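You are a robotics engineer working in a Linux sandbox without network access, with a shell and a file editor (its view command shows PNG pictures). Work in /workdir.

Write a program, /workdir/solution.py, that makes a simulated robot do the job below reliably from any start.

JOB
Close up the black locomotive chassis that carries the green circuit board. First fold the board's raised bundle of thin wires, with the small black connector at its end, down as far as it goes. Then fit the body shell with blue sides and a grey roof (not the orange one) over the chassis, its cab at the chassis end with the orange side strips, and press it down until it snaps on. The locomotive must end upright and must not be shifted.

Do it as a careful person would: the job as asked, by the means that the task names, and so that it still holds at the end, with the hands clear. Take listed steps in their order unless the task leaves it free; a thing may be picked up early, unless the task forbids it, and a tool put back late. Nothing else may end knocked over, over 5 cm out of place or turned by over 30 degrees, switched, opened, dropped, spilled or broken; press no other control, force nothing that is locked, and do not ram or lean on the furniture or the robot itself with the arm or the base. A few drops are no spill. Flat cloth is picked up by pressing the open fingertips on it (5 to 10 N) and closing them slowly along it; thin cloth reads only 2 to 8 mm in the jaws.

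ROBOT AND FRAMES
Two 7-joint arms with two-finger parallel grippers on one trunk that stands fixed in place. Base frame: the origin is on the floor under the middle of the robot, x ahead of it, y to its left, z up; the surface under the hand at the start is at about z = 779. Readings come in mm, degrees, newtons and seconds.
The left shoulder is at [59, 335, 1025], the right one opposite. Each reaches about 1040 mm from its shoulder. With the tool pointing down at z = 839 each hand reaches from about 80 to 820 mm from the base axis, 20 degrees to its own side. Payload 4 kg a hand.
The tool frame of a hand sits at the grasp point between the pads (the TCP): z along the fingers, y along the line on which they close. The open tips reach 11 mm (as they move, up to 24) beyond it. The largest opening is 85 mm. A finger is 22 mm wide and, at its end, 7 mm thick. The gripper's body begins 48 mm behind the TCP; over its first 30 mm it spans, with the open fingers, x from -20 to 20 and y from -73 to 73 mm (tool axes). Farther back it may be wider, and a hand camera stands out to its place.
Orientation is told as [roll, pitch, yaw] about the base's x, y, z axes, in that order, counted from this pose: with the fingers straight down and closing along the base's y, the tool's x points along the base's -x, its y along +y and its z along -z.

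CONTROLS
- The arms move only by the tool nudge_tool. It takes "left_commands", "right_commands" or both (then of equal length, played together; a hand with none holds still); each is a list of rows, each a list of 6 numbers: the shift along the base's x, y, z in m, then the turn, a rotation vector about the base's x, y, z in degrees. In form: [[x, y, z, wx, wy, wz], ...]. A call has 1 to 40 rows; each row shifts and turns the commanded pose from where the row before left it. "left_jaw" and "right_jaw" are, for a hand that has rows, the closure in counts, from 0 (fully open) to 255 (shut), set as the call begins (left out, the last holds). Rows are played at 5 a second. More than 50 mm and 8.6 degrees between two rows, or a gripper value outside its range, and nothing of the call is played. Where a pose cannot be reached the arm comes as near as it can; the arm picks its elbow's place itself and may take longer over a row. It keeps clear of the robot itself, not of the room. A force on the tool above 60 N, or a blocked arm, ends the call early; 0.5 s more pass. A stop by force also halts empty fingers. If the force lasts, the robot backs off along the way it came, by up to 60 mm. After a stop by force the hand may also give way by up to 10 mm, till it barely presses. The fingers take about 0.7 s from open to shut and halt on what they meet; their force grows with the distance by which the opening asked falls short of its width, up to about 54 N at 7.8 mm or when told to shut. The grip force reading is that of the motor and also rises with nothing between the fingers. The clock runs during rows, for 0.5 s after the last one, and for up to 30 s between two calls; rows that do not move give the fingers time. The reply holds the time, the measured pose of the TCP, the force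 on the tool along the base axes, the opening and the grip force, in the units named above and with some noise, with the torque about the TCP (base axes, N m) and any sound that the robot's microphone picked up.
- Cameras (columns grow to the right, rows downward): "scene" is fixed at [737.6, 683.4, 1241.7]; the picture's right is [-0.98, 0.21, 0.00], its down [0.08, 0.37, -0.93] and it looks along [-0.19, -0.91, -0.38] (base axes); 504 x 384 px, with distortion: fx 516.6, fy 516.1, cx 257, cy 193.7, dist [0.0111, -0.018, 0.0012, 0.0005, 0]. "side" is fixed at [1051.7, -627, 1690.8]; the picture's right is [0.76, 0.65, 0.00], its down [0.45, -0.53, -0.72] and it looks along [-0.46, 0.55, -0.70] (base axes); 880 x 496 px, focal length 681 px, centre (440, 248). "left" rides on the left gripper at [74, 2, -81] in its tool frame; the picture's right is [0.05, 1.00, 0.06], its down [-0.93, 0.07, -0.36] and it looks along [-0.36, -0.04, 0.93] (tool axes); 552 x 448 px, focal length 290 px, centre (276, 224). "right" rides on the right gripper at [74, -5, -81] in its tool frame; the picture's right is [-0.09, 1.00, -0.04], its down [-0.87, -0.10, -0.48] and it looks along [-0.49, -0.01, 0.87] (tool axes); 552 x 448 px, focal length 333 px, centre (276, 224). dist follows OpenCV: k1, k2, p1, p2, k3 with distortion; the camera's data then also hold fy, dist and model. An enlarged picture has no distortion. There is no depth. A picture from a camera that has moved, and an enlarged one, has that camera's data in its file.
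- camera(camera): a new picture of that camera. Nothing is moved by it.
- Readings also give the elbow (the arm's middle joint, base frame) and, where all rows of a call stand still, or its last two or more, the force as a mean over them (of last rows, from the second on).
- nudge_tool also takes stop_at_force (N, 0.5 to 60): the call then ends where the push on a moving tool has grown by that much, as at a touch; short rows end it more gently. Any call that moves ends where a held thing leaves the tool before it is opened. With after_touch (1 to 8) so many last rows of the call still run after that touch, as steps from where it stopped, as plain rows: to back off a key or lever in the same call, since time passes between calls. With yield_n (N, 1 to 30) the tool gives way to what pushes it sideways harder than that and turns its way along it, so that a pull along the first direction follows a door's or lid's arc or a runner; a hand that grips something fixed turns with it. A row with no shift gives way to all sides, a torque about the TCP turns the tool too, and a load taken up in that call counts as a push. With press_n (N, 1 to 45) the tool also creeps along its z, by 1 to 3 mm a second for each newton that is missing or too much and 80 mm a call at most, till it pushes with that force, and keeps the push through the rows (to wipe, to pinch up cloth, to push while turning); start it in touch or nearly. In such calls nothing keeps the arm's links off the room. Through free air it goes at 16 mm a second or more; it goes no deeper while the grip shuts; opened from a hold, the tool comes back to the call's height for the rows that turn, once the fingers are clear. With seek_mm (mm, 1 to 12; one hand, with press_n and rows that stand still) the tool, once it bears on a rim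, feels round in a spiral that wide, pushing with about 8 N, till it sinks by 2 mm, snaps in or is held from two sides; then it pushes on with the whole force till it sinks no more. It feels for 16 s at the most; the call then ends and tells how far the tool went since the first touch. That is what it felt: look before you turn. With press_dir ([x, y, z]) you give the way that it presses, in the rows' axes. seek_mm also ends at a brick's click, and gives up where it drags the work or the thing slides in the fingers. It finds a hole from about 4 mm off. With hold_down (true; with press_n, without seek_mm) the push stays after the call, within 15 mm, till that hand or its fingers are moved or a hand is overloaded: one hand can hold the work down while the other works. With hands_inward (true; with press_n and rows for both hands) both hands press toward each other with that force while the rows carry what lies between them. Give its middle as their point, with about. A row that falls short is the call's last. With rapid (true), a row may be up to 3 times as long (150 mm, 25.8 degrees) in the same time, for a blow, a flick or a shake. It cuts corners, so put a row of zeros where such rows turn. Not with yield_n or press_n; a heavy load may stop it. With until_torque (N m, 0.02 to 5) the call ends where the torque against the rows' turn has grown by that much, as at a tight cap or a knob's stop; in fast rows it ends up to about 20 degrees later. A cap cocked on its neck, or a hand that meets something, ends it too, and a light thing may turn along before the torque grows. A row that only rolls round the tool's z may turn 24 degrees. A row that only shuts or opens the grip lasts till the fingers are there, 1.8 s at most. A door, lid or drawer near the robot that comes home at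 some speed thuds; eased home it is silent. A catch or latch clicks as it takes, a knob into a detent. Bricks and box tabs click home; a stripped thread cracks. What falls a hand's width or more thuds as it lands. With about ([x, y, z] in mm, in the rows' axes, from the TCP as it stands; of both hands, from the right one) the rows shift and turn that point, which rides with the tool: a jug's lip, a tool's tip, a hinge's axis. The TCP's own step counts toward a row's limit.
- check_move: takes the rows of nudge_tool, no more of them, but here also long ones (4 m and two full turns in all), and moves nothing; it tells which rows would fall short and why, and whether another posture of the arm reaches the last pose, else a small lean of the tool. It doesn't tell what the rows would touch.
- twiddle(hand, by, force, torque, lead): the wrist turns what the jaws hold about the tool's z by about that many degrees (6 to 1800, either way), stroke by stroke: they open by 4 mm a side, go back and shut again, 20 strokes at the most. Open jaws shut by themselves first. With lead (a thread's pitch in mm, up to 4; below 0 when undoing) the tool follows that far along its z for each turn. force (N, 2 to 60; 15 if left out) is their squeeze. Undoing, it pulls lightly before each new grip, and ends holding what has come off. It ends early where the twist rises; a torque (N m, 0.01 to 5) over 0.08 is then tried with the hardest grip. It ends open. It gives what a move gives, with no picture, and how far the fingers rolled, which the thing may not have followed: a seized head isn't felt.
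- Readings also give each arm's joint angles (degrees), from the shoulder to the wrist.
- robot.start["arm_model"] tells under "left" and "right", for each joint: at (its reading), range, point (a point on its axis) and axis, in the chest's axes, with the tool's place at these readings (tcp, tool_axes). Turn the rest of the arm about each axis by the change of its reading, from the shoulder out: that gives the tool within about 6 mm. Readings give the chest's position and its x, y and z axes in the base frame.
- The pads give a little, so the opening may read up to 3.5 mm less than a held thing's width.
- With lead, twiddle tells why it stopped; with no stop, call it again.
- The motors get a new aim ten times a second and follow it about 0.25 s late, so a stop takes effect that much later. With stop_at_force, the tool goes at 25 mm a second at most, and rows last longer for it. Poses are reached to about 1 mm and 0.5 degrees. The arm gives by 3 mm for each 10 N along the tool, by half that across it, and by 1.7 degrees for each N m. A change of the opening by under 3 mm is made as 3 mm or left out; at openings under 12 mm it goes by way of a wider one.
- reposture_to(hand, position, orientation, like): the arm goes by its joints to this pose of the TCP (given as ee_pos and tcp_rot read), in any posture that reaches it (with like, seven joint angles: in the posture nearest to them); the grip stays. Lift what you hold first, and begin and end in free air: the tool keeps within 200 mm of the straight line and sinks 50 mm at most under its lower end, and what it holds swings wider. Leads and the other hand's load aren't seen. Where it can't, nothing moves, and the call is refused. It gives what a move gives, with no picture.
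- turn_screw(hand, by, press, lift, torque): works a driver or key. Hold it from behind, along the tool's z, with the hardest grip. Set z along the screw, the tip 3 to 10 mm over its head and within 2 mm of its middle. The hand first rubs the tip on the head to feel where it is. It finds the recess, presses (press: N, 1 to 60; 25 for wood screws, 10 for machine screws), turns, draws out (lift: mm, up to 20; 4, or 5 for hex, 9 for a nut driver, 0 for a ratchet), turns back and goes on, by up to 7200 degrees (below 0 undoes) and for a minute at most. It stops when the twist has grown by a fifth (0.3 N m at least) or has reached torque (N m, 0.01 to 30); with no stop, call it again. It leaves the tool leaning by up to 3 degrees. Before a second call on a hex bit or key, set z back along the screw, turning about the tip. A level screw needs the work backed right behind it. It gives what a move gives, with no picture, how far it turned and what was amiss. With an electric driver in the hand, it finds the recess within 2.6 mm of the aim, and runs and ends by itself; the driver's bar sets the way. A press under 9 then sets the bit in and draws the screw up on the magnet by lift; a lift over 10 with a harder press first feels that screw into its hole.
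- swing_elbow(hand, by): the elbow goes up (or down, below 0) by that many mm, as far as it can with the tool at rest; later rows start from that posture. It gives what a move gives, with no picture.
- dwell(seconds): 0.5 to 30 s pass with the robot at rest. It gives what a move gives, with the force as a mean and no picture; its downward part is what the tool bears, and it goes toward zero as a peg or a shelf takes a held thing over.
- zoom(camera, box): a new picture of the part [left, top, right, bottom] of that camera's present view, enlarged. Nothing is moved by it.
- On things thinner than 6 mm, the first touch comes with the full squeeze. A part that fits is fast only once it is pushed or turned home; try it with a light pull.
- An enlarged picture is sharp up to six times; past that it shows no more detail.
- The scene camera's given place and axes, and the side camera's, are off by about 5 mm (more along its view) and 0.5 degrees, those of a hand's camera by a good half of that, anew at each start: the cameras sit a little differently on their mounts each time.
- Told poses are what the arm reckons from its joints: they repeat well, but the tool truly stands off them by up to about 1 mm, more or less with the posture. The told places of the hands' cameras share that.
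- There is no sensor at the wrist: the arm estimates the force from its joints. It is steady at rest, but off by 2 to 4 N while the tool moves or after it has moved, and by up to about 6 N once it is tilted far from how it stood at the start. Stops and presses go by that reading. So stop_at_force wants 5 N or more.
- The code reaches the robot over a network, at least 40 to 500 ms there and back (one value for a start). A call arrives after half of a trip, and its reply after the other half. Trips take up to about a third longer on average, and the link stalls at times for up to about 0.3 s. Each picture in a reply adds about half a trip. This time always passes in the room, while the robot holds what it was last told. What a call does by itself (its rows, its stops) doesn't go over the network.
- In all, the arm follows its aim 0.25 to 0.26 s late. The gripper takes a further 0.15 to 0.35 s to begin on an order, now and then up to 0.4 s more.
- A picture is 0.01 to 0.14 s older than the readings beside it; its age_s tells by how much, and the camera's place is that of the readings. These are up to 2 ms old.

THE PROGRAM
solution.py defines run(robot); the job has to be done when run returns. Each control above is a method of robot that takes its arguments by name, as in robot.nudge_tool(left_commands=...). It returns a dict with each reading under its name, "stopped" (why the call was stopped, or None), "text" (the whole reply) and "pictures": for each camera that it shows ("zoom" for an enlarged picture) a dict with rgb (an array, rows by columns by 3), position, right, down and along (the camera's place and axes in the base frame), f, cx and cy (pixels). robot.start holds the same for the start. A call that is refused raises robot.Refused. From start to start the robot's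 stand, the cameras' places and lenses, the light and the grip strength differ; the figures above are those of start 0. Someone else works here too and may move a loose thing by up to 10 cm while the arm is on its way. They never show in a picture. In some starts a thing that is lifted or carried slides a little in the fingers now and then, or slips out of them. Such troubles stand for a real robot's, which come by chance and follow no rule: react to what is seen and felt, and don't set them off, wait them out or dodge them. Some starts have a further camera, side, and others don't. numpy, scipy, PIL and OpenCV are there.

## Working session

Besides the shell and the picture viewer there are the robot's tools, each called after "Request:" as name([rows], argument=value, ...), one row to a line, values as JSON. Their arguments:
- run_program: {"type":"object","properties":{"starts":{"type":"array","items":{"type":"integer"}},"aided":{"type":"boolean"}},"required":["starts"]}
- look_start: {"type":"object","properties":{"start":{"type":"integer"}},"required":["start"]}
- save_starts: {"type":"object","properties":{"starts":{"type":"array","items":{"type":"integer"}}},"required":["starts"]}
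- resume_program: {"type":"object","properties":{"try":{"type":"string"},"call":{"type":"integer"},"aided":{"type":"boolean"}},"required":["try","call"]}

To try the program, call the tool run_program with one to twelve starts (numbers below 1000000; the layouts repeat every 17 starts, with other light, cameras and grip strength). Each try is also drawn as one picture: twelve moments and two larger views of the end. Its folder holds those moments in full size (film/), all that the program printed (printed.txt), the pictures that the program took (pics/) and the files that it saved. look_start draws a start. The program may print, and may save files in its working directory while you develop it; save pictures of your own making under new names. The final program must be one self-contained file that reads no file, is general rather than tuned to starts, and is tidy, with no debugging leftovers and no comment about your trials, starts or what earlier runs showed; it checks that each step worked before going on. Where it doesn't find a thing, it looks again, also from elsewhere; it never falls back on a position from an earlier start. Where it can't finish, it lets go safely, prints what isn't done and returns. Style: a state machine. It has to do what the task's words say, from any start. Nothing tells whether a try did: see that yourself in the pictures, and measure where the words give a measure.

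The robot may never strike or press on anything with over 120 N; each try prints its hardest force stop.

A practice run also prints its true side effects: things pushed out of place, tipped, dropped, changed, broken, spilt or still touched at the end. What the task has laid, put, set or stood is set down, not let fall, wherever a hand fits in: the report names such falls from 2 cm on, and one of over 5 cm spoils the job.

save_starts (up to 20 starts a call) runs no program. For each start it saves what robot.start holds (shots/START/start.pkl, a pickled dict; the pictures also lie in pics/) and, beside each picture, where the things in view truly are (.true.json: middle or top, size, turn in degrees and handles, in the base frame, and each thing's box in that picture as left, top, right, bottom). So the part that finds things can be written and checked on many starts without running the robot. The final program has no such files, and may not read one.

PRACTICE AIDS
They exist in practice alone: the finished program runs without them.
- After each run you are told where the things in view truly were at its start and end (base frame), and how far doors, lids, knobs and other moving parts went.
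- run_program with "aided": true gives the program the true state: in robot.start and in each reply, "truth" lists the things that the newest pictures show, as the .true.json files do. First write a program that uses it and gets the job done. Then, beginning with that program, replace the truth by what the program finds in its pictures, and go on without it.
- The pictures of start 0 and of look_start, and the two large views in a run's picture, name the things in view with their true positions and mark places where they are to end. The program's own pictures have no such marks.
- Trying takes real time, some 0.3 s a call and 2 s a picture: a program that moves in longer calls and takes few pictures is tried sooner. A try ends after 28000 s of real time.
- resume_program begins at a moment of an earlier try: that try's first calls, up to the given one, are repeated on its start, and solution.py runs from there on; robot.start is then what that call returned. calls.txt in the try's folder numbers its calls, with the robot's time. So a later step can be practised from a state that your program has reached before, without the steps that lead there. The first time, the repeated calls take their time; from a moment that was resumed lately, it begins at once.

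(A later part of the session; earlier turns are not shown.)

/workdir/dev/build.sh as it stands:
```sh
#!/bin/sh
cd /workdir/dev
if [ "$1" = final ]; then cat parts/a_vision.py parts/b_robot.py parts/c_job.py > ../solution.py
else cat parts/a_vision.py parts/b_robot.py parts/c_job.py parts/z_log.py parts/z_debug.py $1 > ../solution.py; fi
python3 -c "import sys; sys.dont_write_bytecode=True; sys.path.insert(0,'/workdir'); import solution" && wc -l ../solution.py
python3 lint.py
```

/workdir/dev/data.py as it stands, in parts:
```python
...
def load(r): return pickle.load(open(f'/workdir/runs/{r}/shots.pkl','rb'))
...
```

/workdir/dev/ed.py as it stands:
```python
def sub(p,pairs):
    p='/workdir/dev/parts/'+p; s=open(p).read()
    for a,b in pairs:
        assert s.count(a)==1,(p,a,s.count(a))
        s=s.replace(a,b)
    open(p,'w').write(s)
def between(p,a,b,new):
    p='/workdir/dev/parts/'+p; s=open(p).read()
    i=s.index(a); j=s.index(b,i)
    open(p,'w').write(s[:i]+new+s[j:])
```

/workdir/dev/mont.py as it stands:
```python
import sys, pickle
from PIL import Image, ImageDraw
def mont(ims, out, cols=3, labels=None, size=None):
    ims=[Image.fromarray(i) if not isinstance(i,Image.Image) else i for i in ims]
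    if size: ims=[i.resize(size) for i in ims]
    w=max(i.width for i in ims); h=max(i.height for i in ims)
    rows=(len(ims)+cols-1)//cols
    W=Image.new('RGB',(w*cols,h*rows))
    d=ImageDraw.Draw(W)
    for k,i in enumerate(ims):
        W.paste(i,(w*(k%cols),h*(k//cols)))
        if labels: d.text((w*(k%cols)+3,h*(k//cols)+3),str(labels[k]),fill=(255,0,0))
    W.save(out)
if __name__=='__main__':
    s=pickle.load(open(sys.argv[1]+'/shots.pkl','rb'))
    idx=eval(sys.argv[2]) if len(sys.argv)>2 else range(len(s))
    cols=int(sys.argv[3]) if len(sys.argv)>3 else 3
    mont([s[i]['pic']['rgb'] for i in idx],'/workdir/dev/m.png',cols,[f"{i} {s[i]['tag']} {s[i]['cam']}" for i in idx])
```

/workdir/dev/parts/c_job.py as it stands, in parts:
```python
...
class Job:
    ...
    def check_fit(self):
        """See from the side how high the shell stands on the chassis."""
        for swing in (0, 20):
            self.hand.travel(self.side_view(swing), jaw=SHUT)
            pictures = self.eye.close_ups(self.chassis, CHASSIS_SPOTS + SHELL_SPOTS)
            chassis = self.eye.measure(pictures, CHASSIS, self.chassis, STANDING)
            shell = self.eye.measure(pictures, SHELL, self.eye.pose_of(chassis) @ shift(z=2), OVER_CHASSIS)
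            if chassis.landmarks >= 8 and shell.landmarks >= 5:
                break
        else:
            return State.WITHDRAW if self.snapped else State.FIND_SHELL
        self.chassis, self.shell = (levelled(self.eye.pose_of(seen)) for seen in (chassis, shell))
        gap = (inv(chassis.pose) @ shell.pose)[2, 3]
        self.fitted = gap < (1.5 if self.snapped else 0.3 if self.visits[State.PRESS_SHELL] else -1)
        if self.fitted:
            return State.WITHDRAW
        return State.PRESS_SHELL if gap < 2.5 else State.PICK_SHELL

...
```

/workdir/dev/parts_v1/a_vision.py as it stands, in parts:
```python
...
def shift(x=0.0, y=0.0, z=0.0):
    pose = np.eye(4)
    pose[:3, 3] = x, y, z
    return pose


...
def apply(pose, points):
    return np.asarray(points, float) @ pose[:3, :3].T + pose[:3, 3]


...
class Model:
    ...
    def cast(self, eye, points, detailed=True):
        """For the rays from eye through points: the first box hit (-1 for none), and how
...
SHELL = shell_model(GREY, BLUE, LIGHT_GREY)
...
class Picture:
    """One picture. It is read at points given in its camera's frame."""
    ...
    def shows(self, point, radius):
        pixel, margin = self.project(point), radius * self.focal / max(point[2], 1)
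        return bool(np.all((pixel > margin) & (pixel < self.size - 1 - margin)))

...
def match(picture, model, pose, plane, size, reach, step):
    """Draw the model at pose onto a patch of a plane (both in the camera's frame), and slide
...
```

```bash
cd /workdir/dev; cat > t15.py <<'E'
exec(open('data.py').read())
first=True
for d in sorted(glob.glob('/workdir/runs/02[236]_*')):
    r=d.split('/')[-1]
    try: S=load(r); N=pickle.load(open(d+'/notes.pkl','rb'))
    except Exception as e: continue
    for n in [n for n in N if n['model']=='SHELL' and n['tag']=='CHECK_FIT'][:1]:
        P=[Picture(S[i]['pic']) for i in n['shots']]; pose=n['pose']; eye=inv(pose)[:3,3]; out=[]; pts=[]
        for *pt,rad in SHELL.landmarks[SHELL.cast(eye,SHELL.landmarks[:,:3])[1]>0.99]:
            pl=apply(pose,pt); sh=[p for p in P if p.shows(pl,rad+.5)]
            if sh:
                l,s=match(max(sh,key=lambda p:p.focal),SHELL,pose,shift(*pl),(rad,rad),0.8,0.12); out.append('%.2f/%.2f'%(l,norm(s))); pts.append([float(v) for v in pt])
        if first: print(pts); first=False
        print(r,n['n'],' '.join(out))
E
python3 -B t15.py
```

```text
[[-84.8, -7.45, 34.2], [-84.8, 7.45, 34.2], [-46.6, -7.45, 34.2], [-46.6, 7.45, 34.2], [-86.5, 11.2, 15.1], [-86.5, 11.2, 29.7], [-41.3, 11.2, 15.1], [-41.3, 11.2, 29.7], [-21.85, 0.0, 35.4]]
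022_start17 7 0.78/1.07 0.84/0.14 0.60/0.04 0.75/0.13 0.85/0.39 0.77/0.18 0.83/0.67 0.77/0.11 0.80/0.17
022_start18 6 0.70/1.15 0.84/0.16 0.58/0.96 0.81/0.01 0.86/0.27 0.80/0.10 0.85/0.61 0.79/0.04 0.75/0.20
022_start19 6 0.72/1.00 0.88/0.14 0.62/0.93 0.87/0.01 0.89/0.36 0.82/0.20 0.86/0.65 0.83/0.14 0.77/0.15
022_start20 6 0.70/1.13 0.86/0.09 0.60/0.96 0.86/0.02 0.87/0.35 0.81/0.18 0.88/0.63 0.82/0.11 0.76/0.07
022_start21 6 0.71/1.08 0.84/0.10 0.59/0.93 0.84/0.02 0.87/0.37 0.79/0.17 0.86/0.57 0.82/0.05 0.77/0.29
022_start23 7 0.77/1.14 0.87/0.25 0.57/0.18 0.73/0.12 0.86/0.37 0.76/0.06 0.84/0.59 0.79/0.10 0.79/0.16
023_start20 6 0.70/1.17 0.86/0.18 0.61/0.98 0.85/0.01 0.87/0.28 0.82/0.11 0.89/0.64 0.83/0.06 0.76/0.15
023_start22 6 0.69/1.09 0.82/0.16 0.51/0.96 0.77/0.05 0.88/0.27 0.81/0.12 0.84/0.57 0.82/0.05 0.74/0.18
023_start24 6 0.71/1.03 0.86/0.07 0.59/0.91 0.85/0.05 0.90/0.41 0.83/0.19 0.87/0.62 0.85/0.08 0.74/0.29
023_start25 6 0.73/1.22 0.80/0.28 0.53/0.98 0.71/0.10 0.85/0.26 0.83/0.02 0.83/0.58 0.81/0.13 0.76/0.07
023_start26 6 0.69/1.16 0.86/0.10 0.58/0.97 0.83/0.02 0.87/0.29 0.83/0.16 0.89/0.63 0.84/0.03 0.74/0.30
023_start27 6 0.75/1.06 0.86/0.16 0.59/0.93 0.80/0.09 0.88/0.29 0.82/0.14 0.85/0.58 0.84/0.06 0.78/0.21
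023_start28 6 0.70/1.15 0.83/0.09 0.55/0.95 0.84/0.02 0.88/0.37 0.83/0.16 0.89/0.64 0.82/0.09 0.75/0.25
023_start29 7 0.76/1.14 0.82/0.14 0.53/0.15 0.72/0.10 0.86/0.35 0.83/0.19 0.87/0.54 0.82/0.12 0.77/0.33
023_start31 6 0.72/1.14 0.86/0.13 0.58/0.95 0.84/0.04 0.86/0.34 0.81/0.11 0.87/0.57 0.82/0.06 0.77/0.07
023_start33 6 0.72/1.13 0.84/0.04 0.61/1.00 0.82/0.07 0.87/0.34 0.81/0.22 0.88/0.73 0.84/0.18 0.75/0.15
023_start34 6 0.71/1.08 0.87/0.17 0.60/0.94 0.83/0.08 0.88/0.26 0.81/0.12 0.88/0.58 0.85/0.09 0.77/0.18
026_start32 6 0.71/1.16 0.84/0.08 0.60/0.96 0.85/0.02 0.88/0.37 0.83/0.13 0.90/0.65 0.85/0.10 0.76/0.17
```

```bash
cd /workdir/dev; cat > e2.py <<'E'
from ed import *
sub('c_job.py',[('chassis.landmarks >= 8 and shell.landmarks >= 5','chassis.landmarks >= 8 and shell.landmarks >= 4')])
E
python3 -B e2.py; ./build.sh final; sed -n '/^class Job/,$p' parts/c_job.py | sed -n '1,175p'
```

```text
999 ../solution.py
undefined: set() set() set()
unused: set() long: []
class Job:
    """Each state is the method of its name, which gives the next state."""

    VISITS = {State.LOWER_SHELL: 20, State.SIGHT_SEAT: 14, State.FIND_SHELL: 10, State.PICK_SHELL: 10}
    USUAL_VISITS = 6

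    def __init__(self, robot):
        self.robot = robot
        self.hand, self.other_hand = Hand(robot, "left"), Hand(robot, "right")
        self.eye = Eye(robot, self.hand)
        self.visits = dict.fromkeys(State, 0)
        self.sightings = []
        self.chassis = None             # poses in the base frame, as last seen
        self.shell = None
        self.bench_spot = None          # where the shell was first found
        self.roll = None                # of the shell, when it lies on its side
        self.lean = None
        self.held = None                # the shell in the hand, as last seen
        self.slope = None               # of the harness, as last seen
        self.push_slope = None          # where the last push on it was aimed
        self.resisted_pushes = 0
        self.folded = False
        self.fitted = False

    def run(self):
        state = State.GET_READY
        while state is not State.DONE:
            self.visits[state] += 1
            if self.visits[state] > self.VISITS.get(state, self.USUAL_VISITS):
                state = State.WITHDRAW
            try:
                state = getattr(self, state.name.lower())()
            except self.robot.Refused as refusal:
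                print("The robot refused a call:", refusal)
                state = State.DONE if state is State.WITHDRAW else State.WITHDRAW
        if not self.folded:
            print("Not done: the wire bundle is not folded down.")
        if not self.fitted:
            print("Not done: the blue shell is not snapped onto the chassis.")

    # ---- looking

    def overlook(self, x, y, z):
        view = self.eye.viewpoint(shift(x, y, z) @ turn(y=-15), 420)
        return self.hand.reaches(view) and self.hand.move(view, jaw=SHUT, rest=2)

    def scan(self, models, middle, height):
        """Look over the bench, from middle outward, and yield which model may stand where."""
        for offset in SEARCH_OFFSETS:
            if self.overlook(*np.add(middle, offset), height):
                for model in models:
                    for rough in self.eye.candidates(model, height):
                        yield model, rough

    def look(self, model, guess, spots, doubt):
        return self.eye.measure(self.eye.close_ups(guess, spots), model, guess, doubt)

    def side_view(self, swing=0):
        return self.eye.viewpoint(self.chassis @ shift(z=10) @ turn(y=swing) @ FROM_THE_SIDE, 205)

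    def top_view(self):
        """Beside the chassis, with the hand turned as it will be for the fit."""
        distance = 175 / np.cos(np.radians(self.lean) - Eye.GAZE)
        return self.eye.viewpoint(self.chassis @ shift(z=10) @ turn(y=self.lean), distance, aside=85)

    def on_bench(self, pose):
        return self.eye.onto_level(pose, self.bench_height)

    def update_chassis(self, pictures, landmarks):
        seen = self.eye.measure(pictures, CHASSIS, self.chassis, STANDING)
        if seen.landmarks >= landmarks:
            self.chassis = levelled(self.eye.pose_of(seen))
        return seen.landmarks >= landmarks

    def update_shell(self, guess):
        seen = self.look(SHELL, guess, SHELL_SPOTS, STANDING)
        if seen.landmarks >= 5:
            self.shell = levelled(self.eye.pose_of(seen))
        return seen.landmarks >= 5

    def update_fallen_shell(self, guess):
        seen = self.look(FALLEN_SHELLS[self.roll], guess, FALLEN_SHELL_SPOTS, LYING)
        if seen.landmarks >= 3:
            self.shell = self.on_bench(self.eye.pose_of(seen))
        return seen.landmarks >= 3

    def recognise_fallen_shell(self, rough):
        """Look squarely at what may be the shell on one of its sides."""
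        if not self.overlook(*rough[:3, 3]):
            return False
        likeness, guess, self.roll = self.eye.identify(FALLEN_SHELLS, rough)
        return likeness > 0.6 and self.update_fallen_shell(self.on_bench(guess) @ ON_CAB)

    def holding(self):
        return abs(self.hand.opening - HOOD_WIDTH) < 3.5

    def update_held(self):
        """See how the shell sits in the fingers, where it may have slid or swung."""
        if not self.holding():
            return False
        guess = self.hand.pose @ self.held
        pictures = self.eye.close_ups(guess, HELD_SHELL_SPOTS)
        for swing in (0, -8, 8, -16, 16):
            for slide in (0, -6, 6, -12, 12):
                trial = guess @ GRIP_POINT @ turn(y=swing) @ shift(slide) @ inv(GRIP_POINT)
                seen = self.eye.measure(pictures, SHELL, trial, BETWEEN_PADS)
                if seen.landmarks >= 5:
                    self.held = inv(self.hand.pose) @ self.eye.pose_of(seen)
                    return True
                if len(pictures) == 1:
                    pictures.append(self.eye.zoom(apply(guess, HELD_SHELL_SPOTS[0][:3]), 75))
        return False

    # ---- handling

    @property
    def grasp(self):
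        """The hand on the shell, as planned."""
        return GRIP_POINT @ turn(y=self.lean)

    def seat(self, height=0.0, aside=0.0, spin=0.0):
        """The hand's pose that has the held shell this far off its seat."""
        return self.chassis @ shift(0, aside, height) @ turn(z=spin) @ inv(self.held)

    def off_track(self, pose):
        """How far a pose lies from the chassis's centre line, toward the robot."""
        return (inv(self.chassis) @ pose)[1, 3]

    def rim_height(self):
        return (inv(self.chassis) @ self.hand.pose @ self.held)[2, 3]

    @property
    def snapped(self):
        return "snap" in self.hand.sounds + self.other_hand.sounds

    @property
    def bench_height(self):
        return self.chassis[2, 3] - DECK_HEIGHT

    @property
    def clear_height(self):
        return self.chassis[2, 3] + CARRY_HEIGHT + GRIP_POINT[2, 3]

    def rise_clear(self):
        return self.hand.rise_to(self.clear_height)

    def take_hold(self):
        """Come down round the shell and grip it, provided it stays where it was seen."""
        if not (self.hand.travel(shift(z=70) @ self.shell @ self.grasp, jaw=OPEN)
                and self.update_shell(self.shell)):
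            return False
        expected = self.shell
        if not (self.hand.move(shift(z=35) @ expected @ self.grasp, CARRY)
                and self.hand.move(expected @ self.grasp, SLOW, rest=1, stop_at_force=TOUCH + 2)
                and self.update_shell(expected) and norm(to_twist(inv(expected) @ self.shell)) < 4):
            return False
        self.hand.set_jaw(GRIP)
        self.held = inv(self.grasp)
        return self.holding()

    def let_go(self):
        if self.held is not None:
            self.hand.set_jaw(AJAR)
            self.held = None
        self.rise_clear()

    def put_back(self):
        """Stand the shell, if it is still held, where it was found."""
        if self.holding():
            place = self.bench_spot @ inv(self.held)
            self.rise_clear()
            if self.hand.move(shift(z=self.hand.aim[2, 3] - place[2, 3]) @ place, CARRY):
                self.hand.move(place, SLOW, stop_at_force=TOUCH)
        self.let_go()
        return State.FIND_SHELL
```

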